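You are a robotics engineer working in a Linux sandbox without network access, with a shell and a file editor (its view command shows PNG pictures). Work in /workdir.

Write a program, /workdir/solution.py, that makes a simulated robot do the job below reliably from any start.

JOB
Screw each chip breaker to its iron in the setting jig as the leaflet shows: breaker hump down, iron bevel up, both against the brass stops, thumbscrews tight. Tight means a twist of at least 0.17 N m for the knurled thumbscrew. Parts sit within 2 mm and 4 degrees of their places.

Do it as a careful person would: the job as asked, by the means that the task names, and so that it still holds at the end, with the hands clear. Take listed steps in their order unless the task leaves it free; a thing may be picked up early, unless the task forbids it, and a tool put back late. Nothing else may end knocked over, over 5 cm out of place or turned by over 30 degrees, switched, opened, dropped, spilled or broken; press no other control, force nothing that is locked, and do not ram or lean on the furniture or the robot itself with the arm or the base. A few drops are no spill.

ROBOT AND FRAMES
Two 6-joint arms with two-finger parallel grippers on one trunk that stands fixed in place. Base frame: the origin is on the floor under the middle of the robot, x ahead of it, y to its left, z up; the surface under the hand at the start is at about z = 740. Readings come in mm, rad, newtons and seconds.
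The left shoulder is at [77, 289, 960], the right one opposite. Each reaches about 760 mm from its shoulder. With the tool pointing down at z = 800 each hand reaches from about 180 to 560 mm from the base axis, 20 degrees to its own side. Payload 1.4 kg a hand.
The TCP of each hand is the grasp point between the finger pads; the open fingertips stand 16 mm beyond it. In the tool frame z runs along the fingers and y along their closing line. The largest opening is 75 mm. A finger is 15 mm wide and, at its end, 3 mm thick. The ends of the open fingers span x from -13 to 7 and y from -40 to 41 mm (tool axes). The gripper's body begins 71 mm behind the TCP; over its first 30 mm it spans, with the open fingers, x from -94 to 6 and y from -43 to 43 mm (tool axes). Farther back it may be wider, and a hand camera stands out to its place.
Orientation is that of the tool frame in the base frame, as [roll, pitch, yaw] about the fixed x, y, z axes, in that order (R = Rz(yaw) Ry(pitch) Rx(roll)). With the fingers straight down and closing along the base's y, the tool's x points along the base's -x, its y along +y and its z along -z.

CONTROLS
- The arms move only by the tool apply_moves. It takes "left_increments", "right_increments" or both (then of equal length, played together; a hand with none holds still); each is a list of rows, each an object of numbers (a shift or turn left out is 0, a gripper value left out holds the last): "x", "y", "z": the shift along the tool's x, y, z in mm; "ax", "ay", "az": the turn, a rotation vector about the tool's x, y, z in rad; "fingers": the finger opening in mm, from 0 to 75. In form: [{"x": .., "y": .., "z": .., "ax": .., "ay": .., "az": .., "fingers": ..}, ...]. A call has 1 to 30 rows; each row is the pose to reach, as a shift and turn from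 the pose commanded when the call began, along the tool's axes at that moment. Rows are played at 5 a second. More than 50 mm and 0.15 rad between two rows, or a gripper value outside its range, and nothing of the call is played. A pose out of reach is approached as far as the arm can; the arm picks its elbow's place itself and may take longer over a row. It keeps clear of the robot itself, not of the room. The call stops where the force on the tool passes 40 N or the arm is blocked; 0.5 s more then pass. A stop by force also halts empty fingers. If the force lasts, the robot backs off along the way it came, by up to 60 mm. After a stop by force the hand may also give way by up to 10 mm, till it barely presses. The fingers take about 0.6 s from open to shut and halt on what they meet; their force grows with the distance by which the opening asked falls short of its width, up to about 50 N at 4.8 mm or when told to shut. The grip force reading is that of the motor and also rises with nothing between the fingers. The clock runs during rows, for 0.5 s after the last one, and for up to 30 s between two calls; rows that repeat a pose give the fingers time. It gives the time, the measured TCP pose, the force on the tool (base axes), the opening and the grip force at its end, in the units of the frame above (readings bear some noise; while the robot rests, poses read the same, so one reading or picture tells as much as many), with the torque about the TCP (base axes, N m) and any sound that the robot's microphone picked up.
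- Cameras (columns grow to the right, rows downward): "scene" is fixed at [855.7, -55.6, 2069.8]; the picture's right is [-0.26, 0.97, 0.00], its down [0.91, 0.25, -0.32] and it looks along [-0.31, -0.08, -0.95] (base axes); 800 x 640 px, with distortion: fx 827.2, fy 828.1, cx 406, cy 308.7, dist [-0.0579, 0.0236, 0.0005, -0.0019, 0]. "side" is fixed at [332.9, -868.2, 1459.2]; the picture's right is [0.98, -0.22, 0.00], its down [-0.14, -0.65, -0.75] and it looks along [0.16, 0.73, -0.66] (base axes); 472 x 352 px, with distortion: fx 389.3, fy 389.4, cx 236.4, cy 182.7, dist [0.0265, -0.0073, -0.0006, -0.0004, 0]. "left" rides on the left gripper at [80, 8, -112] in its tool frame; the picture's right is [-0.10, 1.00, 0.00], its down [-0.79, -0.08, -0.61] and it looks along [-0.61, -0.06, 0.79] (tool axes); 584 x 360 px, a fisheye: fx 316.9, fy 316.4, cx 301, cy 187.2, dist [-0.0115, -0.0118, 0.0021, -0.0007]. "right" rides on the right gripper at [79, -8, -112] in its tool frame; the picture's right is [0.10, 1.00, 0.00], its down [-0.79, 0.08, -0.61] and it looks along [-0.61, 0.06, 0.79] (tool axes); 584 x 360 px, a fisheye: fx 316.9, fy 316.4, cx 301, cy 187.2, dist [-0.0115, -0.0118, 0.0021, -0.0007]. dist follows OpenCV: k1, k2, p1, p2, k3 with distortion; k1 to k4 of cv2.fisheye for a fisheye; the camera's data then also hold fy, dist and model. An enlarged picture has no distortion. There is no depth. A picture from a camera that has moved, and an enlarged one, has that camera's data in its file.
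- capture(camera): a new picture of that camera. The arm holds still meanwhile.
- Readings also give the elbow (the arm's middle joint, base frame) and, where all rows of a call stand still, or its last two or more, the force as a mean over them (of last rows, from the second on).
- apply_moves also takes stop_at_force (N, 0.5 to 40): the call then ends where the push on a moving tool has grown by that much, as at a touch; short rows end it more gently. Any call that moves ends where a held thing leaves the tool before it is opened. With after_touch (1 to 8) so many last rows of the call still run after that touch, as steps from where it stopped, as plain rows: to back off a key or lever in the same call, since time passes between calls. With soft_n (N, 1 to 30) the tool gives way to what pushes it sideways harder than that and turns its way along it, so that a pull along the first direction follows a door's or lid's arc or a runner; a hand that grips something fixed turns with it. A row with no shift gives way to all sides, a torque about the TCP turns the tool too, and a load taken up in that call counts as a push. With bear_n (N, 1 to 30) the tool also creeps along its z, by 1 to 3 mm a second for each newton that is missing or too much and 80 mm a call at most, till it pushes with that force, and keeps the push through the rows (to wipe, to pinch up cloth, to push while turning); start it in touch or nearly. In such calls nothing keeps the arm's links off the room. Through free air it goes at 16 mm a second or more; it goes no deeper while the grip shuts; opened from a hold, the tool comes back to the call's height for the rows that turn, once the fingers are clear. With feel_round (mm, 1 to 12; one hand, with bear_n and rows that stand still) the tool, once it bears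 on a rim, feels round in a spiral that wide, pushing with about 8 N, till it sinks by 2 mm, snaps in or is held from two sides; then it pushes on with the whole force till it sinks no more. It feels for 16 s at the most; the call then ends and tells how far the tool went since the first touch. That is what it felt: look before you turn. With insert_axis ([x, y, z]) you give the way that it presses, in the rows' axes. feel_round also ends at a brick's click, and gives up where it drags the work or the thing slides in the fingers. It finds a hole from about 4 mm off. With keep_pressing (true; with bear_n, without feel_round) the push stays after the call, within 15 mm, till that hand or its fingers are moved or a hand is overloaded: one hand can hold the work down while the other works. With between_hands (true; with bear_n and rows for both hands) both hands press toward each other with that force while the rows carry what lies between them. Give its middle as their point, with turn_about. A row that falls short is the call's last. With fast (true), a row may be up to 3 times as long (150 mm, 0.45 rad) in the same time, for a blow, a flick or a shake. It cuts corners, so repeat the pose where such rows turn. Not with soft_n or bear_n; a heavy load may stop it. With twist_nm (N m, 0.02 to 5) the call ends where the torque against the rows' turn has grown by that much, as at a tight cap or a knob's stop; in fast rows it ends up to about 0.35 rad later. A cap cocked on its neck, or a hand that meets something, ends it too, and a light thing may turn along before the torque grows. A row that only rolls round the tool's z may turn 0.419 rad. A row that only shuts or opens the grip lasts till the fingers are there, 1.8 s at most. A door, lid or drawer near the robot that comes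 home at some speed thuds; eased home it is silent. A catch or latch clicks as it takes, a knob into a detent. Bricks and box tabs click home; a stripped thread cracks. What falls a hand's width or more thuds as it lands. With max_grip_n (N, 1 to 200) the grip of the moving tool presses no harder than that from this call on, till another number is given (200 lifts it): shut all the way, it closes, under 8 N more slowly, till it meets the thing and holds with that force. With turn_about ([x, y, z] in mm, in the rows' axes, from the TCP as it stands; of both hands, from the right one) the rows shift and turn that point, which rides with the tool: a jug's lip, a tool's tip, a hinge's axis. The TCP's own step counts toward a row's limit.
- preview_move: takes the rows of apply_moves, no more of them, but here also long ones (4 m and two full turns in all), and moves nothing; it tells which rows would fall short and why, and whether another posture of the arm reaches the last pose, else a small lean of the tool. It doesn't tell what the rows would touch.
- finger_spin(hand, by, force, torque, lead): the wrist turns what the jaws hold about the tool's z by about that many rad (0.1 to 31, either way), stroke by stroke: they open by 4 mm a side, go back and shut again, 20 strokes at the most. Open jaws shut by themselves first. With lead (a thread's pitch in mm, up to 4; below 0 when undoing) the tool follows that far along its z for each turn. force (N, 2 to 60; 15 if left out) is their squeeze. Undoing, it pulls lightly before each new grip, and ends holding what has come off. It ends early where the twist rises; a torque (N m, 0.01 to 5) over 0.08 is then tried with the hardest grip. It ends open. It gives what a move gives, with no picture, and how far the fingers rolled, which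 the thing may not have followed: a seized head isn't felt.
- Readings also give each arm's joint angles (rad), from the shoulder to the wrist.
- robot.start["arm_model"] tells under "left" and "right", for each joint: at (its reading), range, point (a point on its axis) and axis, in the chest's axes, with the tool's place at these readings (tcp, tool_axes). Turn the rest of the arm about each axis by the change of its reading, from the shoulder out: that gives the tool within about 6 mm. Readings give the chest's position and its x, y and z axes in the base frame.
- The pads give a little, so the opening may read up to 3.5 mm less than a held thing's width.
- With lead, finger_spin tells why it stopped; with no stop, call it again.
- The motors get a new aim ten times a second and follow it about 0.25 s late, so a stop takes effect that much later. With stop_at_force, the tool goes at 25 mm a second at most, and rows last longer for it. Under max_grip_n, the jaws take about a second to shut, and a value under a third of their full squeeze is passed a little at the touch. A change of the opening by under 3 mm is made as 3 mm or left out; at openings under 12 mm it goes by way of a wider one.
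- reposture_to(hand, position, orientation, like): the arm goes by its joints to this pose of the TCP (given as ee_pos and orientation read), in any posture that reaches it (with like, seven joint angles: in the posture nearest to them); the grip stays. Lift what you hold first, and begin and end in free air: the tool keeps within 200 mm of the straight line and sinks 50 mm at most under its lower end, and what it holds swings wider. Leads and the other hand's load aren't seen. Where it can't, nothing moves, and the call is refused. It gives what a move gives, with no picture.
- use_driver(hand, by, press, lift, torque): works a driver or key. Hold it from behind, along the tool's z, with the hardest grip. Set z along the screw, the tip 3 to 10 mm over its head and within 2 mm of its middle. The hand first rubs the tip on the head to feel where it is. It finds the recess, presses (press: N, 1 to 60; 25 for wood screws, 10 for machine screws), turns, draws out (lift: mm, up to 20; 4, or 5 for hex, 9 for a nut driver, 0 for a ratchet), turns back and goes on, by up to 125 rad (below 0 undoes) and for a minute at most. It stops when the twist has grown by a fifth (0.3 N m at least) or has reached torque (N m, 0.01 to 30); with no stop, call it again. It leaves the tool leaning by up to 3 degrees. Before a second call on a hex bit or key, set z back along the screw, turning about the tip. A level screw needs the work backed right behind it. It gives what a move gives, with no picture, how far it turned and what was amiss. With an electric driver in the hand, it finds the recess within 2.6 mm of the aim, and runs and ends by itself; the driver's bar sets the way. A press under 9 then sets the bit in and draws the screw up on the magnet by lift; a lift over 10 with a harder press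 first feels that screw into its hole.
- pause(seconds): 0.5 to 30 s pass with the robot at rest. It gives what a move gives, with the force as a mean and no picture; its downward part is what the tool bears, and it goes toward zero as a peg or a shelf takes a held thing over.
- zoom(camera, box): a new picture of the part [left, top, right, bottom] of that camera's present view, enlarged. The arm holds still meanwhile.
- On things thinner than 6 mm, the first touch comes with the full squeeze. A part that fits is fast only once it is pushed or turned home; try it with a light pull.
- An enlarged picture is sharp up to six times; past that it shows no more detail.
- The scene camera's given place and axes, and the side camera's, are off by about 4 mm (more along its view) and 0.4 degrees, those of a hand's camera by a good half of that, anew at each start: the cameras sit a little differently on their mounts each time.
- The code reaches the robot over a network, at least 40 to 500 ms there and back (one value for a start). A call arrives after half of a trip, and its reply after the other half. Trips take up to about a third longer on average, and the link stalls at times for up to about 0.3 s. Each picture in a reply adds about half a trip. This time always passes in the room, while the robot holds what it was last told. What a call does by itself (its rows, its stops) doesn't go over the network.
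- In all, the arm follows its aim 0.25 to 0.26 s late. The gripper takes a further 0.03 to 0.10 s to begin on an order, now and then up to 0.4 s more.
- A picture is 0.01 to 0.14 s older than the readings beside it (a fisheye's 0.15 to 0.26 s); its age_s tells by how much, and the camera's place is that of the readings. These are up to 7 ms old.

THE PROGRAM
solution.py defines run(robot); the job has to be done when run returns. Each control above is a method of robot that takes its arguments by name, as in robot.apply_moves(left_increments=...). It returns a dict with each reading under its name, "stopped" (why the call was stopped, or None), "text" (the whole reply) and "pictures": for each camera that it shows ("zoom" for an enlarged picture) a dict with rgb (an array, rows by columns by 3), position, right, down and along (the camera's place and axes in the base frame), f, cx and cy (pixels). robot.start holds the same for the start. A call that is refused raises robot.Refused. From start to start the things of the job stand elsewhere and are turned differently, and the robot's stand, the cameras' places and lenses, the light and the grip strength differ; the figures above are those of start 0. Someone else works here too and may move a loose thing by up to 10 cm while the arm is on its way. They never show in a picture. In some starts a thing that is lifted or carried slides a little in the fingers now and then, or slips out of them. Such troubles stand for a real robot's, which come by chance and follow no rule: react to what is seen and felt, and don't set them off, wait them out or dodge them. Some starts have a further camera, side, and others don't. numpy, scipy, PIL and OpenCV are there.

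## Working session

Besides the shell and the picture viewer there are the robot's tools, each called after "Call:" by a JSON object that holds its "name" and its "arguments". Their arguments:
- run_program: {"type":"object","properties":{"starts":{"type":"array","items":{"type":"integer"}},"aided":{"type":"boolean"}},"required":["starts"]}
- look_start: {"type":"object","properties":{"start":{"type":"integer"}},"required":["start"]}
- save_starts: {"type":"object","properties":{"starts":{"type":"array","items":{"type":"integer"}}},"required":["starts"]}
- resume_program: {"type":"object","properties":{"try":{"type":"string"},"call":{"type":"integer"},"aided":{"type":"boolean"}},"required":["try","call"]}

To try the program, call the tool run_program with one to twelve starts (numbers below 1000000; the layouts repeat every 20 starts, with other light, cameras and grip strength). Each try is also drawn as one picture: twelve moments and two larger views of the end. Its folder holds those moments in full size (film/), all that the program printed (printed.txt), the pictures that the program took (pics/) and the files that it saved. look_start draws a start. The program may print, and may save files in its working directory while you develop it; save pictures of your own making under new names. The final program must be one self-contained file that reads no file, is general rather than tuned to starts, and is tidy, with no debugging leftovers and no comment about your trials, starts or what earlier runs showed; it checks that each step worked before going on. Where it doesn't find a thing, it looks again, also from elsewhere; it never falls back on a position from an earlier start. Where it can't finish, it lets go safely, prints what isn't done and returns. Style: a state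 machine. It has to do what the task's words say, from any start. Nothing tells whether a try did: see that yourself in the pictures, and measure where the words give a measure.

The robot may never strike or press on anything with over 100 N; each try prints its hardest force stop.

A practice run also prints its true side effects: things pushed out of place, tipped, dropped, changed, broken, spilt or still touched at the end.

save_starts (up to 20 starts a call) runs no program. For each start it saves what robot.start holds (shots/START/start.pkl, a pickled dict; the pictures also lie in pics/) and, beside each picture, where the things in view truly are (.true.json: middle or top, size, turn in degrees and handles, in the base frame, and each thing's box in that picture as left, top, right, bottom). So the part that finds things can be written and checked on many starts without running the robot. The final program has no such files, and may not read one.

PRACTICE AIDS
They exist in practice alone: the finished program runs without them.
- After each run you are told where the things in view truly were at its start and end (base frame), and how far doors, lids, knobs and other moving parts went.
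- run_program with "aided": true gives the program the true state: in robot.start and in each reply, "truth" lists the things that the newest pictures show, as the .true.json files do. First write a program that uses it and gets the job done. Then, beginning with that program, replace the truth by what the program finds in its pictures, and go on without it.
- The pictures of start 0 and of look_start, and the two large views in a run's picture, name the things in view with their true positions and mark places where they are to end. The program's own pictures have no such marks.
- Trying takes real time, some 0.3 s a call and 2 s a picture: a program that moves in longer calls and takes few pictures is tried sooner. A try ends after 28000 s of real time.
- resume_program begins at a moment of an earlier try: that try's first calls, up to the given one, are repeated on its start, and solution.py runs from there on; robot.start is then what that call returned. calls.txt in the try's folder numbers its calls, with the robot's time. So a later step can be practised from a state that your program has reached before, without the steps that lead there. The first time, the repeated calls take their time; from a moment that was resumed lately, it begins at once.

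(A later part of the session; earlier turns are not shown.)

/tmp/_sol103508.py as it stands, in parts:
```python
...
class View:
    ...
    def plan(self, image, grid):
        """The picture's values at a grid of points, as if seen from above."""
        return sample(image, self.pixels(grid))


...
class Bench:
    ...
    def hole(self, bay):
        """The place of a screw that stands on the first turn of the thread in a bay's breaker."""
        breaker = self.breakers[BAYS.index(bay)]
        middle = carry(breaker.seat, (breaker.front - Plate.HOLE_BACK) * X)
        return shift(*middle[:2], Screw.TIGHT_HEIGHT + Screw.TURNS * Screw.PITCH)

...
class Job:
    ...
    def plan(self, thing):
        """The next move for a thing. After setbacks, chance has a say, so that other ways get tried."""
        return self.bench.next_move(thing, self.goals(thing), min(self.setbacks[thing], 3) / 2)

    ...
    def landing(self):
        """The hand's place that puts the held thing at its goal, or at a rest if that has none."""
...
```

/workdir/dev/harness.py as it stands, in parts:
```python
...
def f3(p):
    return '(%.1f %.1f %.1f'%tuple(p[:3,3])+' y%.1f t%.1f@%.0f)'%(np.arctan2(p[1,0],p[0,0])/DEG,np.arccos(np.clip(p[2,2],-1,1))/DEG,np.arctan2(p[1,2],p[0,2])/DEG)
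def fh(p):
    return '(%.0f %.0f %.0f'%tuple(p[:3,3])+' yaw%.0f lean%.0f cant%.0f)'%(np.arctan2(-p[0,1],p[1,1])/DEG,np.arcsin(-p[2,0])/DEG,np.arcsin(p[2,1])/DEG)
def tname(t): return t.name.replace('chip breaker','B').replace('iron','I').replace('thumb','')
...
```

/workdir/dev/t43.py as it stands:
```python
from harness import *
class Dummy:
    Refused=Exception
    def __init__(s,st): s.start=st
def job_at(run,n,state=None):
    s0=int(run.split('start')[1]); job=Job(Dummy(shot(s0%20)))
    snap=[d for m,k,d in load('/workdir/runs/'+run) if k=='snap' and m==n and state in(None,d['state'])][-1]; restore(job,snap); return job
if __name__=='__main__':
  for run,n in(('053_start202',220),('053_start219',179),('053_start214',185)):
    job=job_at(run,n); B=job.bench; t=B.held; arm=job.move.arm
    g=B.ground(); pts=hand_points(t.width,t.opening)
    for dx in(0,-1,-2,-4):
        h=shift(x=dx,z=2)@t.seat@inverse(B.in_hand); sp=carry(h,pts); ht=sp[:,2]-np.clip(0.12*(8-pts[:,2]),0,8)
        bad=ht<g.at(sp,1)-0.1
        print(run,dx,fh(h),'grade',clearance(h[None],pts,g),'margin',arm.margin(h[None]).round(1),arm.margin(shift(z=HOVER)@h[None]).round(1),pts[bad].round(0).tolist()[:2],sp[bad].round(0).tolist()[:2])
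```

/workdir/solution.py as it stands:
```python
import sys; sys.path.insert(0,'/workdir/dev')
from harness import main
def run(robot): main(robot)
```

```bash
cd /workdir/dev; cat > t44.py <<'EOF'
from t43 import *
for run,n in(('053_start202',220),('053_start219',179),('053_start214',185)):
    job=job_at(run,n); B=job.bench; t=B.held
    job.move=job.move._replace(goal=t.seat); t0=time.time(); h=job.landing(); print(run,fh(h),f3(job.move.goal),'%.1fs'%(time.time()-t0))
    t.place=job.move.goal; B.held=None; m=job.plan(t); print('   then',m.cost,m.arm.name,fh(m.hand),f3(m.goal))
job=job_at('053_start202',885); B=job.bench; t=B.held
job.move=job.move._replace(goal=B.hole(BAYS[2])); t0=time.time(); h=job.landing(); print(fh(h),f3(job.move.goal),'%.1fs'%(time.time()-t0))
EOF
python3 t44.py; (seq 0 19 | xargs -P2 -I{} sh -c 'echo {} $(python3 mock.py {} 0.015 2>&1 | tail -1)') | sort -n | tr '\n' '|'
```

```text
053_start202 (-120 80 43 yaw-0 lean21 cant-0) (-90.0 80.0 37.1 y0.0 t0.0@0) 2.1s
   then 1.6457540219809852 right (-124 80 45 yaw-0 lean10 cant0) (-84.9 0.0 29.5 y0.0 t0.0@0)
053_start219 (-120 80 42 yaw1 lean21 cant-0) (-90.0 80.0 37.1 y0.0 t0.0@0) 2.3s
   then 1.6457540219809852 right (-124 80 45 yaw-0 lean10 cant0) (-84.9 0.0 29.5 y0.0 t0.0@0)
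053_start214 (-121 80 43 yaw-0 lean21 cant0) (-90.0 80.0 37.1 y0.0 t0.0@0) 2.3s
   then 1.6457540219809852 left (-124 80 45 yaw-0 lean10 cant0) (-84.9 0.0 29.5 y0.0 t0.0@0)
(-269 -140 25 yaw88 lean47 cant4) (-270.0 -130.0 12.1 y155.9 t105.0@90) 2.1s
0 troubles 4 moves 18 seated 6 tight 3 t 1363|1 troubles 2 moves 15 seated 6 tight 3 t 1345|2 troubles 4 moves 16 seated 6 tight 3 t 1293|3 troubles 1 moves 11 seated 6 tight 3 t 1157|4 troubles 1 moves 16 seated 6 tight 3 t 1418|5 troubles 8 moves 13 seated 4 tight 2 t 1004|6 troubles 5 moves 7 seated 2 tight 1 t 522|7 troubles 3 moves 16 seated 6 tight 3 t 1424|8 troubles 1 moves 12 seated 6 tight 3 t 1142|9 troubles 3 moves 15 seated 6 tight 3 t 1267|10 troubles 2 moves 18 seated 6 tight 3 t 1350|11 troubles 0 moves 11 seated 6 tight 3 t 1153|12 troubles 5 moves 20 seated 6 tight 3 t 1461|13 troubles 3 moves 13 seated 6 tight 3 t 1206|14 troubles 4 moves 16 seated 6 tight 3 t 1274|15 troubles 0 moves 11 seated 6 tight 3 t 1160|16 troubles 2 moves 12 seated 6 tight 3 t 1182|17 troubles 6 moves 22 seated 6 tight 3 t 1691|18 troubles 3 moves 15 seated 6 tight 3 t 1284|19 troubles 1 moves 12 seated 6 tight 3 t 1196|
```

```bash
cd /workdir/dev; ./sm m_start5 m_start6 | cut -c1-900; grep -B12 -m1 "no way" ../runs/m_start5/log.txt | grep -v learn | cut -c1-150; grep -B12 -m1 "no way" ../runs/m_start6/log.txt | grep -v learn| cut -c1-150
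```

```text
m_start5 29:wBr 57:nBr <67 the held thing left the tool> [67 carry the right arm didn't get there: the held thing left the tool] 69:search 76:mBr <86 the held thing left the tool> [86 carry the right arm didn't get there: the held thing left the tool] 88:search 94:mBr [116 choose no way is known to fetch the narrow chip breaker] 118:search [121 choose no way is known to fetch the narrow chip breaker] 121:search [122 choose no way is known to fetch the narrow chip breaker] 127:wIr 154:mIr 180:mIr <190 the held thing left the tool> [190 carry the right arm didn't get there: the held thing left the tool] 192:search 199:mIr 229:Sr <241 the held thing left the tool> 243:search 252:Sr <264 the held thing left the tool> 266:search 275:Sr 301:T 425:Sr 458:Sr 484:T END troubles 8 moves 13 tight 2 real 17 cpu 17 t=1004 learnfail 0
m_start6 30:wBr <40 the held thing left the tool> [40 carry the right arm didn't get there: the held thing left the tool] 42:search 49:nBr 78:DmBl 92:mBr <102 the held thing left the tool> [102 carry the right arm didn't get there: the held thing left the tool] 104:search [107 choose no way is known to fetch the medium chip breaker] 107:search [108 choose no way is known to fetch the medium chip breaker] 108:search [109 choose no way is known to fetch the medium chip breaker] 114:nIr 139:nIr 167:Sr 193:T END troubles 5 moves 7 tight 1 real 9 cpu 9 t=522 learnfail 0
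[99 143]   grip 51.0
[102 145]   measure medium B (-48.0 89.9 64.3 y28.2 t2.8@-102) r0.90 d [ 0. -0.  0.] [ 0.  0. -0.] 
[102 145] CARRY
[106 149]   measure medium B (-59.4 0.0 48.5 y0.0 t0.0@37) r0.90 d [-0.  0. -0.] [ 0. -0.  0.] 
[109 151]   measure medium B (-59.4 0.0 37.5 y0.0 t0.0@155) r0.90 d [ 0. -0. -0.] [-0.  0.  0.] 
[109 151] SET_DOWN
[116 161]   sighting medium B near (-59.4 0.0 26.5 y0.0 t0.0@0) r0.90 
[116 161] CHOOSE
[116 161] TROUBLE choose no way is known to fetch the narrow chip breaker
[100 156]   measure medium B (-176.2 240.0 44.0 y90.0 t0.0@44) r0.90 d [0. 0. 0.] [-0.  0. -0.] 
[100 156] CARRY
[102 161] STOPPED the held thing left the tool
[102 161] TROUBLE carry the right arm didn't get there: the held thing left the tool
[102 161] PRINT carry: the right arm didn't get there: the held thing left the tool
[102 161] RECOVER
[104 164] CHOOSE
[104 164] SEARCH
[107 171]   sighting medium B near (-176.2 240.0 44.0 y90.0 t0.0@44) r0.10 
[107 171]   sighting medium B any (-100.5 69.0 38.0 y14.7 t3.5@-21) r0.90 
[107 171] CHOOSE
[107 171] TROUBLE choose no way is known to fetch the medium chip breaker
```

```bash
cd /workdir/dev; tail -8 mock.py | cut -c1-250; cat >> mock.py <<'EOF'
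if not all(x.tight for x in B.screws):
    pickle.dump([T[t] for t in B.things],open('T.pkl','wb'))
    print('FAIL',s,'; '.join(tname(t)+f3(T[t]) for t in B.things if isinstance(t,Plate) and not t.seated and t.bay in JOB.spoilt and JOB.setbacks[t]>0 or isinstance(t,Screw) and not t.tight and JOB.setbacks[t]>0))
EOF
(seq 20 79 | xargs -P2 -I{} sh -c 'echo {} $(python3 mock.py {} 0.015 2>&1 | tail -1)') > /tmp/m.txt; grep -c "tight 3" /tmp/m.txt; grep -v "tight 3" /tmp/m.txt | sort -n | cut -c1-260
```

```text
def patch(job,R):
    global T,B,JOB; JOB=job; B=job.bench; T={}; tr=shot_truth(s%20)
    for p in B.breakers+B.irons: T[p]=truth_plate(p,tr,J); T[p][2,3]=19
    for t,x in zip(B.screws,[x for x in tr if 'thumbscrew' in x['name']]):
        T[t]=p=pose(turn_about(Z,rng.uniform(0,6.3))@turn_about(Y,x['tilt']*DEG),x['centre']-J); p[2,3]=t.resting_heights(p,STATION_RELIEF)
def truth_plate(P,truth,J):
    t=[t for t in truth if t['name']==P.name.replace(' iron',' plane iron')][0]; c=np.array(t['centre'])-J; return pose(turn_about(Z,(t['yaw']+180)*DEG),(c[0],c[1],19))
main(Fake(),s,patch=patch)
Still running in the background as job /tmp/bash_jobs.1000/e6e5d622aaf1 (pid 12704).
```

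```bash
tail -n +9 /tmp/bash_jobs.1000/e6e5d622aaf1/stdout; cat /tmp/bash_jobs.1000/e6e5d622aaf1/stderr | tail -3
```

```text
58
21 FAIL 21 narrow B(-86.7 105.5 35.1 y-20.4 t40.0@74); screw(-248.7 -53.1 22.0 y-53.6 t44.0@-54)
48 FAIL 48 narrow I(-107.1 109.1 32.0 y10.9 t37.1@101); screw(-260.1 146.7 11.2 y173.9 t90.0@174)
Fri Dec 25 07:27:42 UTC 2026
```

```bash
cd /workdir/dev; ./build; cp -r ../src ../old/src_ctx8b; awk 'length>112' ../solution.py | wc -l; grep -n "open(\|pickle\|import os" ../solution.py
```

```text
2053 solution.py
0
```

Call:
{"name": "run_program", "arguments": {"starts": [232,233,234,235,236,237,238,239,241,242,244,249]}}

```text
start 232: the program ran to its end; ended at 2070 s after 935 calls; force stops 0; side effects: none; picture: runs/054_start232/film.png
truly, at the start (base frame, mm): narrow chip breaker middle [510.0, 160.0, 756.0], turned -90.0 degrees; narrow plane iron middle [588.0, -350.0, 757.0], turned -92.0 degrees; medium chip breaker middle [600.0, 160.0, 756.0], turned -90.0 degrees; medium plane iron middle [417.0, -335.0, 757.0], turned -89.0 degrees; wide chip breaker middle [420.0, 160.0, 756.0], turned -90.0 degrees; wide plane iron middle [510.0, -350.0, 757.0], turned -90.0 degrees; knurled thumbscrew middle [330.0, 92.0, 749.0], turned -58.0 degrees; knurled thumbscrew middle [331.0, -73.0, 748.0], turned -14.0 degrees; knurled thumbscrew middle [355.0, -137.0, 756.0], turned -90.0 degrees; plane knob middle [510.0, 370.0, 774.0], turned -90.0 degrees; plane frog middle [395.0, 432.0, 752.0], turned -90.0 degrees; knurled handle bolt middle [610.0, 365.0, 812.0], turned -90.0 degrees; plane handle middle [510.0, 456.0, 805.0], turned -90.0 degrees
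truly, at the end (base frame, mm): narrow chip breaker middle [566.0, 0.0, 764.0], turned 179.0 degrees; narrow plane iron middle [545.0, 0.0, 768.0], turned -180.0 degrees; medium chip breaker middle [566.0, -80.0, 764.0], turned 180.0 degrees; medium plane iron middle [540.0, -80.0, 768.0], turned 179.0 degrees; wide chip breaker middle [566.0, -168.0, 764.0], turned 179.0 degrees; wide plane iron middle [536.0, -168.0, 768.0], turned 180.0 degrees; knurled thumbscrew middle [550.0, -168.0, 771.0], turned 92.0 degrees; knurled thumbscrew middle [550.0, 0.0, 771.0], turned -7.0 degrees; knurled thumbscrew middle [550.0, -80.0, 771.0], turned 164.0 degrees; plane frog middle [395.0, 432.0, 752.0], turned -90.0 degrees; steel knob ring middle [385.0, 560.0, 744.0], turned -90.0 degrees; plane handle middle [510.0, 456.0, 805.0], turned -90.0 degrees; plane knob middle [510.0, 370.0, 774.0], turned -90.0 degrees; knurled handle bolt middle [610.0, 365.0, 812.0], turned -90.0 degrees; grey plane body middle [510.0, 690.0, 776.0], turned -90.0 degrees
grasp: a finger has come down on something beside the thumbscrew
All three chip breakers are screwed on.

start 233: the program ran to its end; ended at 1535 s after 829 calls; force stops 0; side effects: none; picture: runs/054_start233/film.png
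truly, at the start (base frame, mm): narrow chip breaker middle [460.0, 210.0, 756.0], turned -90.0 degrees; narrow plane iron middle [539.0, -302.0, 757.0], turned -90.0 degrees; medium chip breaker middle [550.0, 210.0, 756.0], turned -90.0 degrees; medium plane iron middle [380.0, -302.0, 757.0], turned -87.0 degrees; wide chip breaker middle [370.0, 210.0, 756.0], turned -90.0 degrees; wide plane iron middle [460.0, -300.0, 757.0], turned -90.0 degrees; knurled thumbscrew middle [299.0, 96.0, 749.0], turned 108.0 degrees; knurled thumbscrew middle [276.0, -60.0, 749.0], turned 127.0 degrees; knurled thumbscrew middle [328.0, -147.0, 749.0], turned 165.0 degrees; plane knob middle [460.0, 420.0, 774.0], turned -90.0 degrees; knurled handle bolt middle [560.0, 415.0, 812.0], turned -90.0 degrees; plane frog middle [345.0, 482.0, 752.0], turned -90.0 degrees; end rail middle [530.0, -645.0, 749.0], turned 1.0 degrees; plane handle middle [460.0, 506.0, 805.0], turned -90.0 degrees; end rail middle [530.0, -715.0, 749.0], turned -1.0 degrees
truly, at the end (base frame, mm): narrow chip breaker middle [516.0, 50.0, 764.0], turned 180.0 degrees; narrow plane iron middle [496.0, 50.0, 768.0], turned 179.0 degrees; medium chip breaker middle [516.0, -30.0, 764.0], turned 180.0 degrees; medium plane iron middle [490.0, -30.0, 768.0], turned 180.0 degrees; wide chip breaker middle [516.0, -118.0, 764.0], turned 180.0 degrees; wide plane iron middle [486.0, -118.0, 768.0], turned 180.0 degrees; knurled thumbscrew middle [500.0, -118.0, 771.0], turned -97.0 degrees; knurled thumbscrew middle [500.0, 50.0, 771.0], turned -9.0 degrees; knurled thumbscrew middle [500.0, -30.0, 771.0], turned -38.0 degrees; plane frog middle [345.0, 482.0, 752.0], turned -90.0 degrees; plane handle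 middle [460.0, 506.0, 805.0], turned -90.0 degrees; steel knob ring middle [335.0, 610.0, 744.0], turned -90.0 degrees; plane knob middle [460.0, 420.0, 774.0], turned -90.0 degrees; knurled handle bolt middle [560.0, 415.0, 812.0], turned -90.0 degrees; end rail middle [530.0, -645.0, 749.0], turned 1.0 degrees; grey plane body middle [460.0, 740.0, 776.0], turned -90.0 degrees
All three chip breakers are screwed on.

start 234: the program ran to its end; ended at 1392 s after 829 calls; force stops 0; side effects: none; picture: runs/054_start234/film.png
truly, at the start (base frame, mm): narrow chip breaker middle [410.0, 210.0, 756.0], turned -90.0 degrees; narrow plane iron middle [480.0, -301.0, 757.0], turned -89.0 degrees; medium chip breaker middle [500.0, 210.0, 756.0], turned -90.0 degrees; medium plane iron middle [320.0, -300.0, 757.0], turned -90.0 degrees; wide chip breaker middle [320.0, 210.0, 756.0], turned -90.0 degrees; wide plane iron middle [400.0, -298.0, 757.0], turned -92.0 degrees; knurled thumbscrew middle [284.0, 78.0, 749.0], turned 70.0 degrees; knurled thumbscrew middle [282.0, 1.0, 749.0], turned -136.0 degrees; knurled thumbscrew middle [265.0, -137.0, 749.0], turned -89.0 degrees; plane knob middle [410.0, 420.0, 774.0], turned -90.0 degrees; knurled handle bolt middle [510.0, 415.0, 812.0], turned -90.0 degrees; plane frog middle [295.0, 482.0, 752.0], turned -90.0 degrees; plane handle middle [410.0, 506.0, 805.0], turned -90.0 degrees; steel knob ring middle [285.0, 610.0, 744.0], turned -90.0 degrees
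truly, at the end (base frame, mm): narrow chip breaker middle [466.0, 50.0, 764.0], turned 179.0 degrees; narrow plane iron middle [446.0, 50.0, 768.0], turned 179.0 degrees; medium chip breaker middle [466.0, -30.0, 764.0], turned 180.0 degrees; medium plane iron middle [440.0, -30.0, 768.0], turned 180.0 degrees; wide chip breaker middle [466.0, -118.0, 764.0], turned 180.0 degrees; wide plane iron middle [436.0, -118.0, 768.0], turned 180.0 degrees; knurled thumbscrew middle [450.0, -118.0, 771.0], turned -132.0 degrees; knurled thumbscrew middle [450.0, 50.0, 771.0], turned 46.0 degrees; knurled thumbscrew middle [450.0, -30.0, 771.0], turned 69.0 degrees; plane frog middle [295.0, 482.0, 752.0], turned -90.0 degrees; plane handle middle [410.0, 506.0, 805.0], turned -90.0 degrees; plane knob middle [410.0, 420.0, 774.0], turned -90.0 degrees; steel knob ring middle [285.0, 610.0, 744.0], turned -90.0 degrees; knurled handle bolt middle [510.0, 415.0, 812.0], turned -90.0 degrees; end rail middle [480.0, -645.0, 749.0], turned 1.0 degrees; grey plane body middle [410.0, 740.0, 776.0], turned -90.0 degrees
grasp: the right arm didn't get there: stopped in row 6 (right hand): the held thing left the tool; the commanded pose is now the measured one
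All three chip breakers are screwed on.

start 235: the program ran to its end; ended at 1482 s after 856 calls; force stops 0; side effects: none; picture: runs/054_start235/film.png
truly, at the start (base frame, mm): narrow chip breaker middle [460.0, 110.0, 756.0], turned -90.0 degrees; narrow plane iron middle [550.0, -400.0, 757.0], turned -90.0 degrees; medium chip breaker middle [550.0, 110.0, 756.0], turned -90.0 degrees; medium plane iron middle [376.0, -389.0, 757.0], turned -92.0 degrees; wide chip breaker middle [370.0, 110.0, 756.0], turned -90.0 degrees; wide plane iron middle [471.0, -398.0, 757.0], turned -89.0 degrees; knurled thumbscrew middle [333.0, -56.0, 749.0], turned 88.0 degrees; knurled thumbscrew middle [331.0, 12.0, 749.0], turned -147.0 degrees; knurled thumbscrew middle [309.0, -242.0, 749.0], turned 145.0 degrees; plane knob middle [460.0, 320.0, 774.0], turned -90.0 degrees; plane frog middle [345.0, 382.0, 752.0], turned -90.0 degrees; knurled handle bolt middle [560.0, 315.0, 812.0], turned -90.0 degrees; plane handle middle [460.0, 406.0, 805.0], turned -90.0 degrees; steel knob ring middle [335.0, 510.0, 744.0], turned -90.0 degrees
truly, at the end (base frame, mm): narrow chip breaker middle [516.0, -50.0, 764.0], turned 180.0 degrees; narrow plane iron middle [496.0, -50.0, 768.0], turned 179.0 degrees; medium chip breaker middle [516.0, -130.0, 764.0], turned 180.0 degrees; medium plane iron middle [490.0, -130.0, 768.0], turned 180.0 degrees; wide chip breaker middle [516.0, -218.0, 764.0], turned 179.0 degrees; wide plane iron middle [486.0, -218.0, 768.0], turned 179.0 degrees; knurled thumbscrew middle [500.0, -50.0, 771.0], turned 165.0 degrees; knurled thumbscrew middle [500.0, -218.0, 771.0], turned 9.0 degrees; knurled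 thumbscrew middle [500.0, -130.0, 771.0], turned -8.0 degrees; plane frog middle [345.0, 382.0, 752.0], turned -90.0 degrees; steel knob ring middle [335.0, 510.0, 744.0], turned -90.0 degrees; plane handle middle [460.0, 406.0, 805.0], turned -90.0 degrees; plane knob middle [460.0, 320.0, 774.0], turned -90.0 degrees; grey plane body middle [460.0, 640.0, 776.0], turned -90.0 degrees; knurled handle bolt middle [560.0, 315.0, 812.0], turned -90.0 degrees
All three chip breakers are screwed on.

start 236: the program ran to its end; ended at 1980 s after 1042 calls; force stops 0; side effects: none; picture: runs/054_start236/film.png
truly, at the start (base frame, mm): narrow chip breaker middle [460.0, 210.0, 756.0], turned -90.0 degrees; narrow plane iron middle [550.0, -300.0, 757.0], turned -90.0 degrees; medium chip breaker middle [550.0, 210.0, 756.0], turned -90.0 degrees; medium plane iron middle [370.0, -300.0, 757.0], turned -90.0 degrees; wide chip breaker middle [370.0, 210.0, 756.0], turned -90.0 degrees; wide plane iron middle [460.0, -300.0, 757.0], turned -90.0 degrees; knurled thumbscrew middle [269.0, 85.0, 749.0], turned -19.0 degrees; knurled thumbscrew middle [305.0, -35.0, 756.0], turned -90.0 degrees; knurled thumbscrew middle [335.0, -95.0, 749.0], turned -109.0 degrees; plane knob middle [460.0, 420.0, 774.0], turned -90.0 degrees; knurled handle bolt middle [560.0, 415.0, 812.0], turned -90.0 degrees; plane frog middle [345.0, 482.0, 752.0], turned -90.0 degrees; plane handle middle [460.0, 506.0, 805.0], turned -90.0 degrees; steel knob ring middle [335.0, 610.0, 744.0], turned -90.0 degrees; end rail middle [530.0, -645.0, 749.0], turned 1.0 degrees
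truly, at the end (base frame, mm): narrow chip breaker middle [516.0, 50.0, 764.0], turned 179.0 degrees; narrow plane iron middle [496.0, 50.0, 768.0], turned 179.0 degrees; medium chip breaker middle [516.0, -30.0, 764.0], turned 180.0 degrees; medium plane iron middle [490.0, -30.0, 768.0], turned 180.0 degrees; wide chip breaker middle [516.0, -118.0, 764.0], turned 179.0 degrees; wide plane iron middle [486.0, -118.0, 768.0], turned 179.0 degrees; knurled thumbscrew middle [500.0, -30.0, 771.0], turned 90.0 degrees; knurled thumbscrew middle [500.0, -118.0, 771.0], turned 61.0 degrees; knurled thumbscrew middle [500.0, 50.0, 771.0], turned -120.0 degrees; plane frog middle [345.0, 482.0, 752.0], turned -90.0 degrees; plane handle middle [460.0, 506.0, 805.0], turned -90.0 degrees; steel knob ring middle [335.0, 610.0, 744.0], turned -90.0 degrees; plane knob middle [460.0, 420.0, 774.0], turned -90.0 degrees; knurled handle bolt middle [560.0, 415.0, 812.0], turned -90.0 degrees; end rail middle [530.0, -645.0, 749.0], turned 1.0 degrees; grey plane body middle [460.0, 740.0, 776.0], turned -90.0 degrees
carry: the right arm didn't get there: stopped in row 4 (right hand): the held thing left the tool; the commanded pose is now the measured one
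carry: the right arm didn't get there: stopped in row 3 (right hand): the held thing left the tool; the commanded pose is now the measured one
carry: the left arm didn't get there: stopped in row 8 (left hand): the held thing left the tool; the commanded pose is now the measured one
All three chip breakers are screwed on.

start 237: the program ran to its end; ended at 2470 s after 1186 calls; force stops 0; side effects: none; picture: runs/054_start237/film.png
truly, at the start (base frame, mm): narrow chip breaker middle [560.0, 210.0, 756.0], turned -90.0 degrees; narrow plane iron middle [650.0, -300.0, 757.0], turned -90.0 degrees; medium chip breaker middle [650.0, 210.0, 756.0], turned -90.0 degrees; medium plane iron middle [470.0, -300.0, 757.0], turned -90.0 degrees; wide chip breaker middle [470.0, 210.0, 756.0], turned -90.0 degrees; wide plane iron middle [560.0, -300.0, 757.0], turned -90.0 degrees; knurled thumbscrew middle [379.0, 25.0, 748.0], turned 107.0 degrees; knurled thumbscrew middle [405.0, -35.0, 756.0], turned -90.0 degrees; knurled thumbscrew middle [380.0, -145.0, 749.0], turned 75.0 degrees; plane knob middle [560.0, 420.0, 774.0], turned -90.0 degrees; plane frog middle [445.0, 482.0, 752.0], turned -90.0 degrees
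truly, at the end (base frame, mm): narrow chip breaker middle [616.0, 50.0, 764.0], turned 180.0 degrees; narrow plane iron middle [596.0, 50.0, 768.0], turned 180.0 degrees; medium chip breaker middle [616.0, -30.0, 764.0], turned 180.0 degrees; medium plane iron middle [590.0, -30.0, 768.0], turned 180.0 degrees; wide chip breaker middle [616.0, -118.0, 764.0], turned 180.0 degrees; wide plane iron middle [586.0, -118.0, 768.0], turned 180.0 degrees; knurled thumbscrew middle [600.0, -118.0, 771.0], turned 31.0 degrees; knurled thumbscrew middle [600.0, -30.0, 771.0], turned 121.0 degrees; knurled thumbscrew middle [600.0, 50.0, 771.0], turned -176.0 degrees; plane frog middle [445.0, 482.0, 752.0], turned -90.0 degrees; steel knob ring middle [435.0, 610.0, 744.0], turned -90.0 degrees; plane handle middle [560.0, 506.0, 805.0], turned -90.0 degrees; plane knob middle [560.0, 420.0, 774.0], turned -90.0 degrees; knurled handle bolt middle [660.0, 415.0, 812.0], turned -90.0 degrees
carry: the right arm didn't get there: stopped in row 1 (right hand): the held thing left the tool; the commanded pose is now the measured one
drag: the narrow iron didn't follow the fingers
All three chip breakers are screwed on.

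start 238: the program ran to its end; ended at 1530 s after 887 calls; force stops 0; side effects: none; picture: runs/054_start238/film.png
truly, at the start (base frame, mm): narrow chip breaker middle [510.0, 110.0, 756.0], turned -90.0 degrees; narrow plane iron middle [599.0, -399.0, 757.0], turned -92.0 degrees; medium chip breaker middle [600.0, 110.0, 756.0], turned -90.0 degrees; medium plane iron middle [416.0, -400.0, 757.0], turned -90.0 degrees; wide chip breaker middle [420.0, 110.0, 756.0], turned -90.0 degrees; wide plane iron middle [510.0, -400.0, 757.0], turned -90.0 degrees; knurled thumbscrew middle [332.0, 20.0, 749.0], turned -169.0 degrees; knurled thumbscrew middle [379.0, -69.0, 749.0], turned -168.0 degrees; knurled thumbscrew middle [350.0, -279.0, 749.0], turned 132.0 degrees; plane knob middle [510.0, 320.0, 774.0], turned -90.0 degrees; plane frog middle [395.0, 382.0, 752.0], turned -90.0 degrees; knurled handle bolt middle [610.0, 315.0, 812.0], turned -90.0 degrees
truly, at the end (base frame, mm): narrow chip breaker middle [566.0, -50.0, 764.0], turned 180.0 degrees; narrow plane iron middle [546.0, -50.0, 768.0], turned 180.0 degrees; medium chip breaker middle [566.0, -130.0, 764.0], turned 180.0 degrees; medium plane iron middle [540.0, -130.0, 768.0], turned 180.0 degrees; wide chip breaker middle [566.0, -218.0, 764.0], turned 180.0 degrees; wide plane iron middle [536.0, -218.0, 768.0], turned 179.0 degrees; knurled thumbscrew middle [550.0, -218.0, 771.0], turned -20.0 degrees; knurled thumbscrew middle [550.0, -50.0, 771.0], turned -53.0 degrees; knurled thumbscrew middle [550.0, -130.0, 771.0], turned -52.0 degrees; plane frog middle [395.0, 382.0, 752.0], turned -90.0 degrees; steel knob ring middle [385.0, 510.0, 744.0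], turned -90.0 degrees; plane handle middle [510.0, 406.0, 805.0], turned -90.0 degrees; plane knob middle [510.0, 320.0, 774.0], turned -90.0 degrees; grey plane body middle [510.0, 640.0, 776.0], turned -90.0 degrees; knurled handle bolt middle [610.0, 315.0, 812.0], turned -90.0 degrees
All three chip breakers are screwed on.

start 239: the program ran to its end; ended at 1884 s after 931 calls; force stops 0; side effects: none; picture: runs/054_start239/film.png
truly, at the start (base frame, mm): narrow chip breaker middle [460.0, 160.0, 756.0], turned -90.0 degrees; narrow plane iron middle [550.0, -350.0, 757.0], turned -90.0 degrees; medium chip breaker middle [550.0, 160.0, 756.0], turned -90.0 degrees; medium plane iron middle [370.0, -350.0, 757.0], turned -90.0 degrees; wide chip breaker middle [370.0, 160.0, 756.0], turned -90.0 degrees; wide plane iron middle [462.0, -350.0, 757.0], turned -93.0 degrees; knurled thumbscrew middle [298.0, 53.0, 749.0], turned 53.0 degrees; knurled thumbscrew middle [344.0, -76.0, 748.0], turned 75.0 degrees; knurled thumbscrew middle [310.0, -215.0, 749.0], turned -66.0 degrees; plane knob middle [460.0, 370.0, 774.0], turned -90.0 degrees; plane frog middle [345.0, 432.0, 752.0], turned -90.0 degrees; knurled handle bolt middle [560.0, 365.0, 812.0], turned -90.0 degrees; plane handle middle [460.0, 456.0, 805.0], turned -90.0 degrees; chip breaker leaflet middle [728.0, -84.0, 873.0], turned -94.0 degrees
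truly, at the end (base frame, mm): narrow chip breaker middle [516.0, 0.0, 764.0], turned 180.0 degrees; narrow plane iron middle [496.0, 0.0, 768.0], turned 180.0 degrees; medium chip breaker middle [516.0, -80.0, 764.0], turned 180.0 degrees; medium plane iron middle [490.0, -80.0, 768.0], turned -180.0 degrees; wide chip breaker middle [515.0, -168.0, 764.0], turned 180.0 degrees; wide plane iron middle [486.0, -168.0, 768.0], turned 180.0 degrees; knurled thumbscrew middle [500.0, -80.0, 771.0], turned 126.0 degrees; knurled thumbscrew middle [500.0, 0.0, 771.0], turned -174.0 degrees; knurled thumbscrew middle [499.0, -168.0, 771.0], turned 93.0 degrees; plane frog middle [345.0, 432.0, 752.0], turned -90.0 degrees; steel knob ring middle [335.0, 560.0, 744.0], turned -90.0 degrees; plane handle middle [460.0, 456.0, 805.0], turned -90.0 degrees; plane knob middle [460.0, 370.0, 774.0], turned -90.0 degrees; knurled handle bolt middle [560.0, 365.0, 812.0], turned -90.0 degrees; grey plane body middle [460.0, 690.0, 776.0], turned -90.0 degrees; end rail middle [530.0, -695.0, 749.0], turned 1.0 degrees
carry: the right arm didn't get there: stopped in row 7 (right hand): the held thing left the tool; the commanded pose is now the measured one
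All three chip breakers are screwed on.

start 241: the program ran to its end; ended at 2142 s after 1121 calls; force stops 0; side effects: none; picture: runs/054_start241/film.png
truly, at the start (base frame, mm): narrow chip breaker middle [510.0, 160.0, 756.0], turned -90.0 degrees; narrow plane iron middle [600.0, -348.0, 757.0], turned -93.0 degrees; medium chip breaker middle [600.0, 160.0, 756.0], turned -90.0 degrees; medium plane iron middle [430.0, -353.0, 757.0], turned -90.0 degrees; wide chip breaker middle [420.0, 160.0, 756.0], turned -90.0 degrees; wide plane iron middle [510.0, -350.0, 757.0], turned -90.0 degrees; knurled thumbscrew middle [397.0, -40.0, 748.0], turned -102.0 degrees; knurled thumbscrew middle [337.0, 18.0, 749.0], turned -60.0 degrees; knurled thumbscrew middle [329.0, -149.0, 748.0], turned -54.0 degrees; plane knob middle [510.0, 370.0, 774.0], turned -90.0 degrees; plane frog middle [395.0, 432.0, 752.0], turned -90.0 degrees; knurled handle bolt middle [610.0, 365.0, 812.0], turned -90.0 degrees; plane handle middle [510.0, 456.0, 805.0], turned -90.0 degrees; steel knob ring middle [385.0, 560.0, 744.0], turned -90.0 degrees
truly, at the end (base frame, mm): narrow chip breaker middle [566.0, 0.0, 764.0], turned -180.0 degrees; narrow plane iron middle [546.0, 0.0, 768.0], turned -180.0 degrees; medium chip breaker middle [566.0, -80.0, 764.0], turned 179.0 degrees; medium plane iron middle [540.0, -80.0, 768.0], turned 180.0 degrees; wide chip breaker middle [566.0, -168.0, 764.0], turned 179.0 degrees; wide plane iron middle [536.0, -168.0, 768.0], turned 180.0 degrees; knurled thumbscrew middle [550.0, 0.0, 771.0], turned 124.0 degrees; knurled thumbscrew middle [550.0, -168.0, 771.0], turned 120.0 degrees; knurled thumbscrew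 middle [550.0, -80.0, 771.0], turned 100.0 degrees; plane frog middle [395.0, 432.0, 752.0], turned -90.0 degrees; steel knob ring middle [385.0, 560.0, 744.0], turned -90.0 degrees; plane handle middle [510.0, 456.0, 805.0], turned -90.0 degrees; plane knob middle [510.0, 370.0, 774.0], turned -90.0 degrees; knurled handle bolt middle [610.0, 365.0, 812.0], turned -90.0 degrees; grey plane body middle [510.0, 690.0, 776.0], turned -90.0 degrees
All three chip breakers are screwed on.

start 242: the program ran to its end; ended at 1697 s after 963 calls; force stops 0; side effects: none; picture: runs/054_start242/film.png
truly, at the start (base frame, mm): narrow chip breaker middle [460.0, 160.0, 756.0], turned -90.0 degrees; narrow plane iron middle [550.0, -350.0, 757.0], turned -90.0 degrees; medium chip breaker middle [550.0, 160.0, 756.0], turned -90.0 degrees; medium plane iron middle [370.0, -350.0, 757.0], turned -90.0 degrees; wide chip breaker middle [370.0, 160.0, 756.0], turned -90.0 degrees; wide plane iron middle [460.0, -350.0, 757.0], turned -90.0 degrees; knurled thumbscrew middle [337.0, -16.0, 748.0], turned -133.0 degrees; knurled thumbscrew middle [326.0, -213.0, 749.0], turned -148.0 degrees; knurled thumbscrew middle [283.0, -197.0, 749.0], turned 3.0 degrees; plane knob middle [460.0, 370.0, 774.0], turned -90.0 degrees; knurled handle bolt middle [560.0, 365.0, 812.0], turned -90.0 degrees; plane frog middle [345.0, 432.0, 752.0], turned -90.0 degrees; plane handle middle [460.0, 456.0, 805.0], turned -90.0 degrees
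truly, at the end (base frame, mm): narrow chip breaker middle [516.0, 0.0, 764.0], turned 180.0 degrees; narrow plane iron middle [496.0, 0.0, 768.0], turned 180.0 degrees; medium chip breaker middle [516.0, -80.0, 764.0], turned 180.0 degrees; medium plane iron middle [490.0, -80.0, 768.0], turned 179.0 degrees; wide chip breaker middle [516.0, -168.0, 764.0], turned 179.0 degrees; wide plane iron middle [486.0, -168.0, 768.0], turned 180.0 degrees; knurled thumbscrew middle [500.0, 0.0, 771.0], turned 28.0 degrees; knurled thumbscrew middle [500.0, -168.0, 771.0], turned 5.0 degrees; knurled thumbscrew middle [500.0, -80.0, 771.0], turned 155.0 degrees; plane frog middle [345.0, 432.0, 752.0], turned -90.0 degrees; plane handle middle [460.0, 456.0, 805.0], turned -90.0 degrees; plane knob middle [460.0, 370.0, 774.0], turned -90.0 degrees; knurled handle bolt middle [560.0, 365.0, 812.0], turned -90.0 degrees; grey plane body middle [460.0, 690.0, 776.0], turned -90.0 degrees; end rail middle [530.0, -695.0, 749.0], turned 1.0 degrees
carry: the right arm didn't get there: stopped in row 4 (right hand): the held thing left the tool; the commanded pose is now the measured one
reach_screw: the thumbscrew doesn't stand in its hole
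grasp: the left arm can't reach that far
All three chip breakers are screwed on.

start 244: the program ran to its end; ended at 1845 s after 1083 calls; force stops 0; side effects: none; picture: runs/054_start244/film.png
truly, at the start (base frame, mm): narrow chip breaker middle [560.0, 60.0, 756.0], turned -90.0 degrees; narrow plane iron middle [650.0, -450.0, 757.0], turned -90.0 degrees; medium chip breaker middle [650.0, 60.0, 756.0], turned -90.0 degrees; medium plane iron middle [472.0, -454.0, 757.0], turned -90.0 degrees; wide chip breaker middle [470.0, 60.0, 756.0], turned -90.0 degrees; wide plane iron middle [560.0, -450.0, 757.0], turned -90.0 degrees; knurled thumbscrew middle [381.0, -144.0, 748.0], turned -125.0 degrees; knurled thumbscrew middle [367.0, -233.0, 749.0], turned 56.0 degrees; knurled thumbscrew middle [383.0, -362.0, 749.0], turned 35.0 degrees; steel knob ring middle [435.0, 460.0, 744.0], turned -90.0 degrees; plane frog middle [445.0, 332.0, 752.0], turned -90.0 degrees; plane handle middle [560.0, 356.0, 805.0], turned -90.0 degrees; plane knob middle [560.0, 270.0, 774.0], turned -90.0 degrees; grey plane body middle [560.0, 590.0, 776.0], turned -90.0 degrees; knurled handle bolt middle [660.0, 265.0, 812.0], turned -90.0 degrees
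truly, at the end (base frame, mm): narrow chip breaker middle [616.0, -100.0, 764.0], turned 179.0 degrees; narrow plane iron middle [596.0, -100.0, 768.0], turned 180.0 degrees; medium chip breaker middle [616.0, -180.0, 764.0], turned 180.0 degrees; medium plane iron middle [590.0, -180.0, 768.0], turned 179.0 degrees; wide chip breaker middle [616.0, -268.0, 764.0], turned 180.0 degrees; wide plane iron middle [586.0, -268.0, 768.0], turned 180.0 degrees; knurled thumbscrew middle [600.0, -180.0, 771.0], turned 146.0 degrees; knurled thumbscrew middle [600.0, -268.0, 771.0], turned -147.0 degrees; knurled thumbscrew middle [600.0, -100.0, 771.0], turned -139.0 degrees; steel knob ring middle [435.0, 460.0, 744.0], turned -90.0 degrees; plane frog middle [445.0, 332.0, 752.0], turned -90.0 degrees; plane handle middle [560.0, 356.0, 805.0], turned -90.0 degrees; grey plane body middle [560.0, 590.0, 776.0], turned -90.0 degrees; plane knob middle [560.0, 270.0, 774.0], turned -90.0 degrees
All three chip breakers are screwed on.

start 249: the program ran to its end; ended at 1524 s after 957 calls; force stops 1, the hardest at 40 N; side effects: none; picture: runs/054_start249/film.png
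truly, at the start (base frame, mm): narrow chip breaker middle [410.0, 160.0, 756.0], turned -90.0 degrees; narrow plane iron middle [500.0, -350.0, 757.0], turned -90.0 degrees; medium chip breaker middle [500.0, 160.0, 756.0], turned -90.0 degrees; medium plane iron middle [320.0, -350.0, 757.0], turned -90.0 degrees; wide chip breaker middle [320.0, 160.0, 756.0], turned -90.0 degrees; wide plane iron middle [410.0, -350.0, 757.0], turned -90.0 degrees; knurled thumbscrew middle [245.0, 91.0, 749.0], turned 84.0 degrees; knurled thumbscrew middle [290.0, -76.0, 751.0], turned -85.0 degrees; knurled thumbscrew middle [275.0, -226.0, 749.0], turned 16.0 degrees; knurled handle bolt middle [510.0, 365.0, 812.0], turned -90.0 degrees; plane knob middle [410.0, 370.0, 774.0], turned -90.0 degrees; plane handle middle [410.0, 456.0, 805.0], turned -90.0 degrees; plane frog middle [295.0, 432.0, 752.0], turned -90.0 degrees; chip breaker leaflet middle [680.0, -44.0, 873.0], turned -91.0 degrees; steel knob ring middle [285.0, 560.0, 744.0], turned -90.0 degrees
truly, at the end (base frame, mm): narrow chip breaker middle [466.0, 0.0, 764.0], turned 180.0 degrees; narrow plane iron middle [446.0, 0.0, 768.0], turned -180.0 degrees; medium chip breaker middle [466.0, -80.0, 764.0], turned 180.0 degrees; medium plane iron middle [440.0, -80.0, 768.0], turned 180.0 degrees; wide chip breaker middle [466.0, -168.0, 764.0], turned 180.0 degrees; wide plane iron middle [436.0, -168.0, 768.0], turned 180.0 degrees; knurled thumbscrew middle [450.0, 0.0, 771.0], turned 174.0 degrees; knurled thumbscrew middle [450.0, -168.0, 771.0], turned 141.0 degrees; knurled thumbscrew middle [450.0, -80.0, 771.0], turned -178.0 degrees; plane frog middle [295.0, 432.0, 752.0], turned -90.0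 degrees; plane handle middle [410.0, 456.0, 805.0], turned -90.0 degrees; steel knob ring middle [285.0, 560.0, 744.0], turned -90.0 degrees; plane knob middle [410.0, 370.0, 774.0], turned -90.0 degrees; knurled handle bolt middle [510.0, 365.0, 812.0], turned -90.0 degrees; grey plane body middle [410.0, 690.0, 776.0], turned -90.0 degrees; end rail middle [480.0, -695.0, 749.0], turned 1.0 degrees
turn_screw: the hand has met something while it turned the thumbscrew
All three chip breakers are screwed on.
```

```bash
cd /workdir && wc -l solution.py && head -40 solution.py && python -c "import ast;ast.parse(open('solution.py').read());print('parses')" && grep -nE "open\(|imwrite|\.save\(|pickle|truth|np\.load" solution.py; ls -la solution.py; ls runs | tail -15; ls runs/054_start236 | head -20
```

```text
2053 solution.py
"""Screws each chip breaker to its plane iron in the setting jig.

Lengths are in mm and angles in rad. The work is planned in the station's frame: its origin
lies on the table under the middle bay's brass stop, x runs along the bays toward the stops
and z up. The arms' readings are some degrees off, so every hand picture is matched to a model
of the jig and racks, and a filter learns from that where each hand truly is.
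"""
from collections import namedtuple
from functools import cached_property
from itertools import chain, islice, product

import cv2
import numpy as np
from scipy.spatial import ConvexHull
from scipy.spatial.transform import Rotation

DEG = np.pi / 180
X, Y, Z = np.eye(3)
TABLE_HEIGHT = 740.0


class Trouble(Exception):
    """A step didn't work out as it was meant to."""


# ---------------------------------------------------------------------------------- poses

def turn(vector):
    vector = np.asarray(vector, float)
    return Rotation.from_rotvec(vector.reshape(-1, 3)).as_matrix().reshape(vector.shape + (3,))


def turn_about(axis, angle):
    return turn(np.multiply.outer(angle, axis))


def turn_vector(rotation):
    return Rotation.from_matrix(rotation).as_rotvec()


parses
-rw-r--r-- 1 agent agent 103508 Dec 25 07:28 solution.py
m_start68
m_start69
m_start7
m_start70
m_start71
m_start72
m_start73
m_start74
m_start75
m_start76
m_start77
m_start78
m_start79
m_start8
m_start9
calls.txt
film
film.png
pics
printed.txt
solution.py
```

View /workdir/runs/054_start236/film.png

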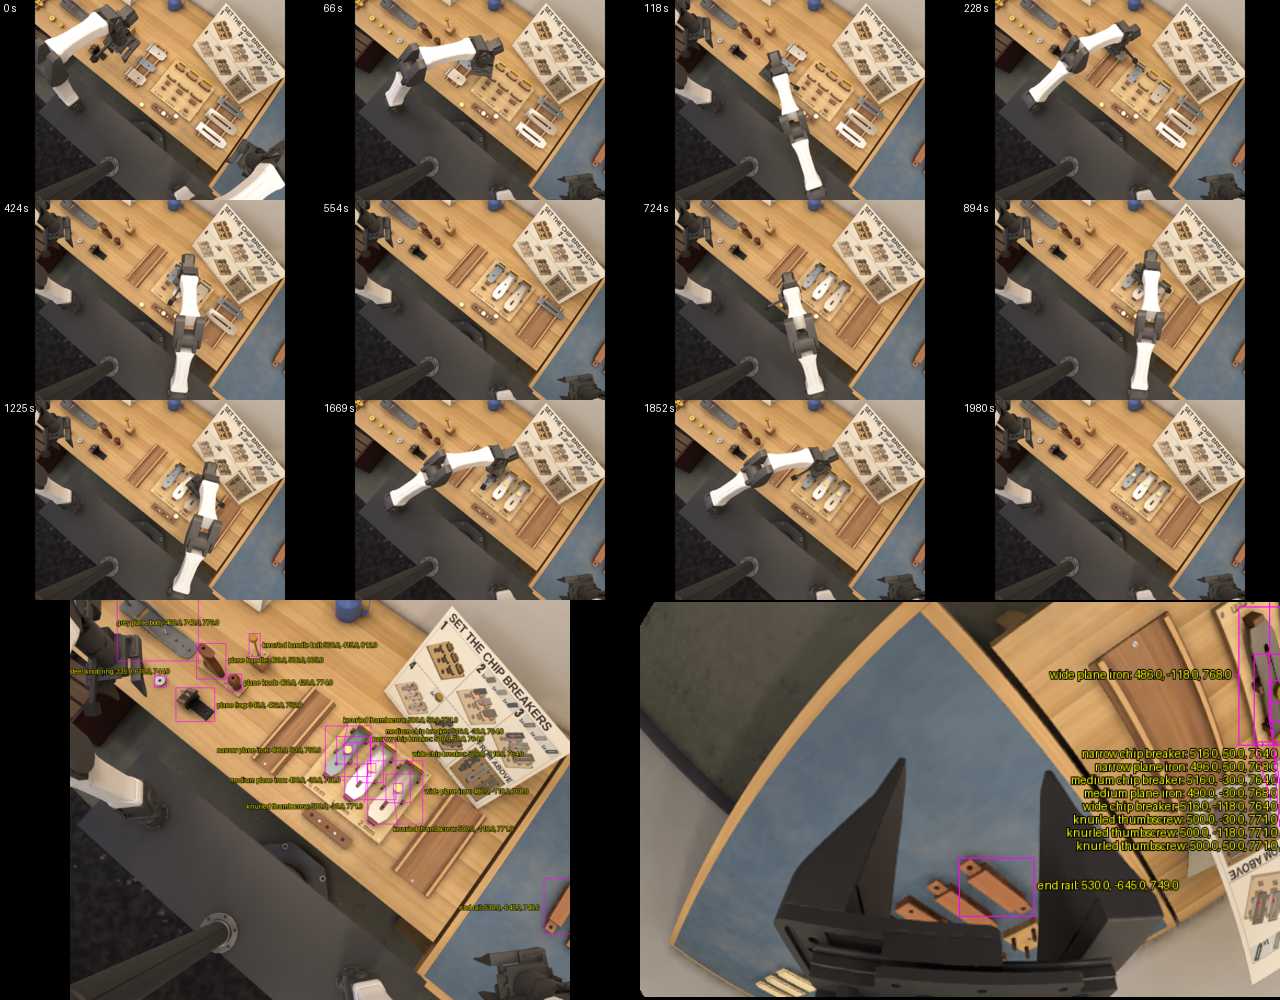

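```bash
cd /workdir && for d in runs/054_start*; do cmp -s solution.py $d/solution.py && s=same || s=DIFFERENT; echo "$d $s | $(tail -n 1 $d/printed.txt)"; done; echo; for d in runs/054_start*; do echo "== $d"; cat $d/printed.txt | cut -c1-200 | head -30; done
```

```text
runs/054_start232 same | All three chip breakers are screwed on.
runs/054_start233 same | All three chip breakers are screwed on.
runs/054_start234 same | All three chip breakers are screwed on.
runs/054_start235 same | All three chip breakers are screwed on.
runs/054_start236 same | All three chip breakers are screwed on.
runs/054_start237 same | All three chip breakers are screwed on.
runs/054_start238 same | All three chip breakers are screwed on.
runs/054_start239 same | All three chip breakers are screwed on.
runs/054_start241 same | All three chip breakers are screwed on.
runs/054_start242 same | All three chip breakers are screwed on.
runs/054_start244 same | All three chip breakers are screwed on.
runs/054_start249 same | All three chip breakers are screwed on.

== runs/054_start232
grasp: a finger has come down on something beside the thumbscrew
All three chip breakers are screwed on.
== runs/054_start233
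All three chip breakers are screwed on.
== runs/054_start234
grasp: the right arm didn't get there: stopped in row 6 (right hand): the held thing left the tool; the commanded pose is now the measured one
All three chip breakers are screwed on.
== runs/054_start235
All three chip breakers are screwed on.
== runs/054_start236
carry: the right arm didn't get there: stopped in row 4 (right hand): the held thing left the tool; the commanded pose is now the measured one
carry: the right arm didn't get there: stopped in row 3 (right hand): the held thing left the tool; the commanded pose is now the measured one
carry: the left arm didn't get there: stopped in row 8 (left hand): the held thing left the tool; the commanded pose is now the measured one
All three chip breakers are screwed on.
== runs/054_start237
carry: the right arm didn't get there: stopped in row 1 (right hand): the held thing left the tool; the commanded pose is now the measured one
drag: the narrow iron didn't follow the fingers
All three chip breakers are screwed on.
== runs/054_start238
All three chip breakers are screwed on.
== runs/054_start239
carry: the right arm didn't get there: stopped in row 7 (right hand): the held thing left the tool; the commanded pose is now the measured one
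All three chip breakers are screwed on.
== runs/054_start241
All three chip breakers are screwed on.
== runs/054_start242
carry: the right arm didn't get there: stopped in row 4 (right hand): the held thing left the tool; the commanded pose is now the measured one
reach_screw: the thumbscrew doesn't stand in its hole
grasp: the left arm can't reach that far
All three chip breakers are screwed on.
== runs/054_start244
All three chip breakers are screwed on.
== runs/054_start249
turn_screw: the hand has met something while it turned the thumbscrew
All three chip breakers are screwed on.
```

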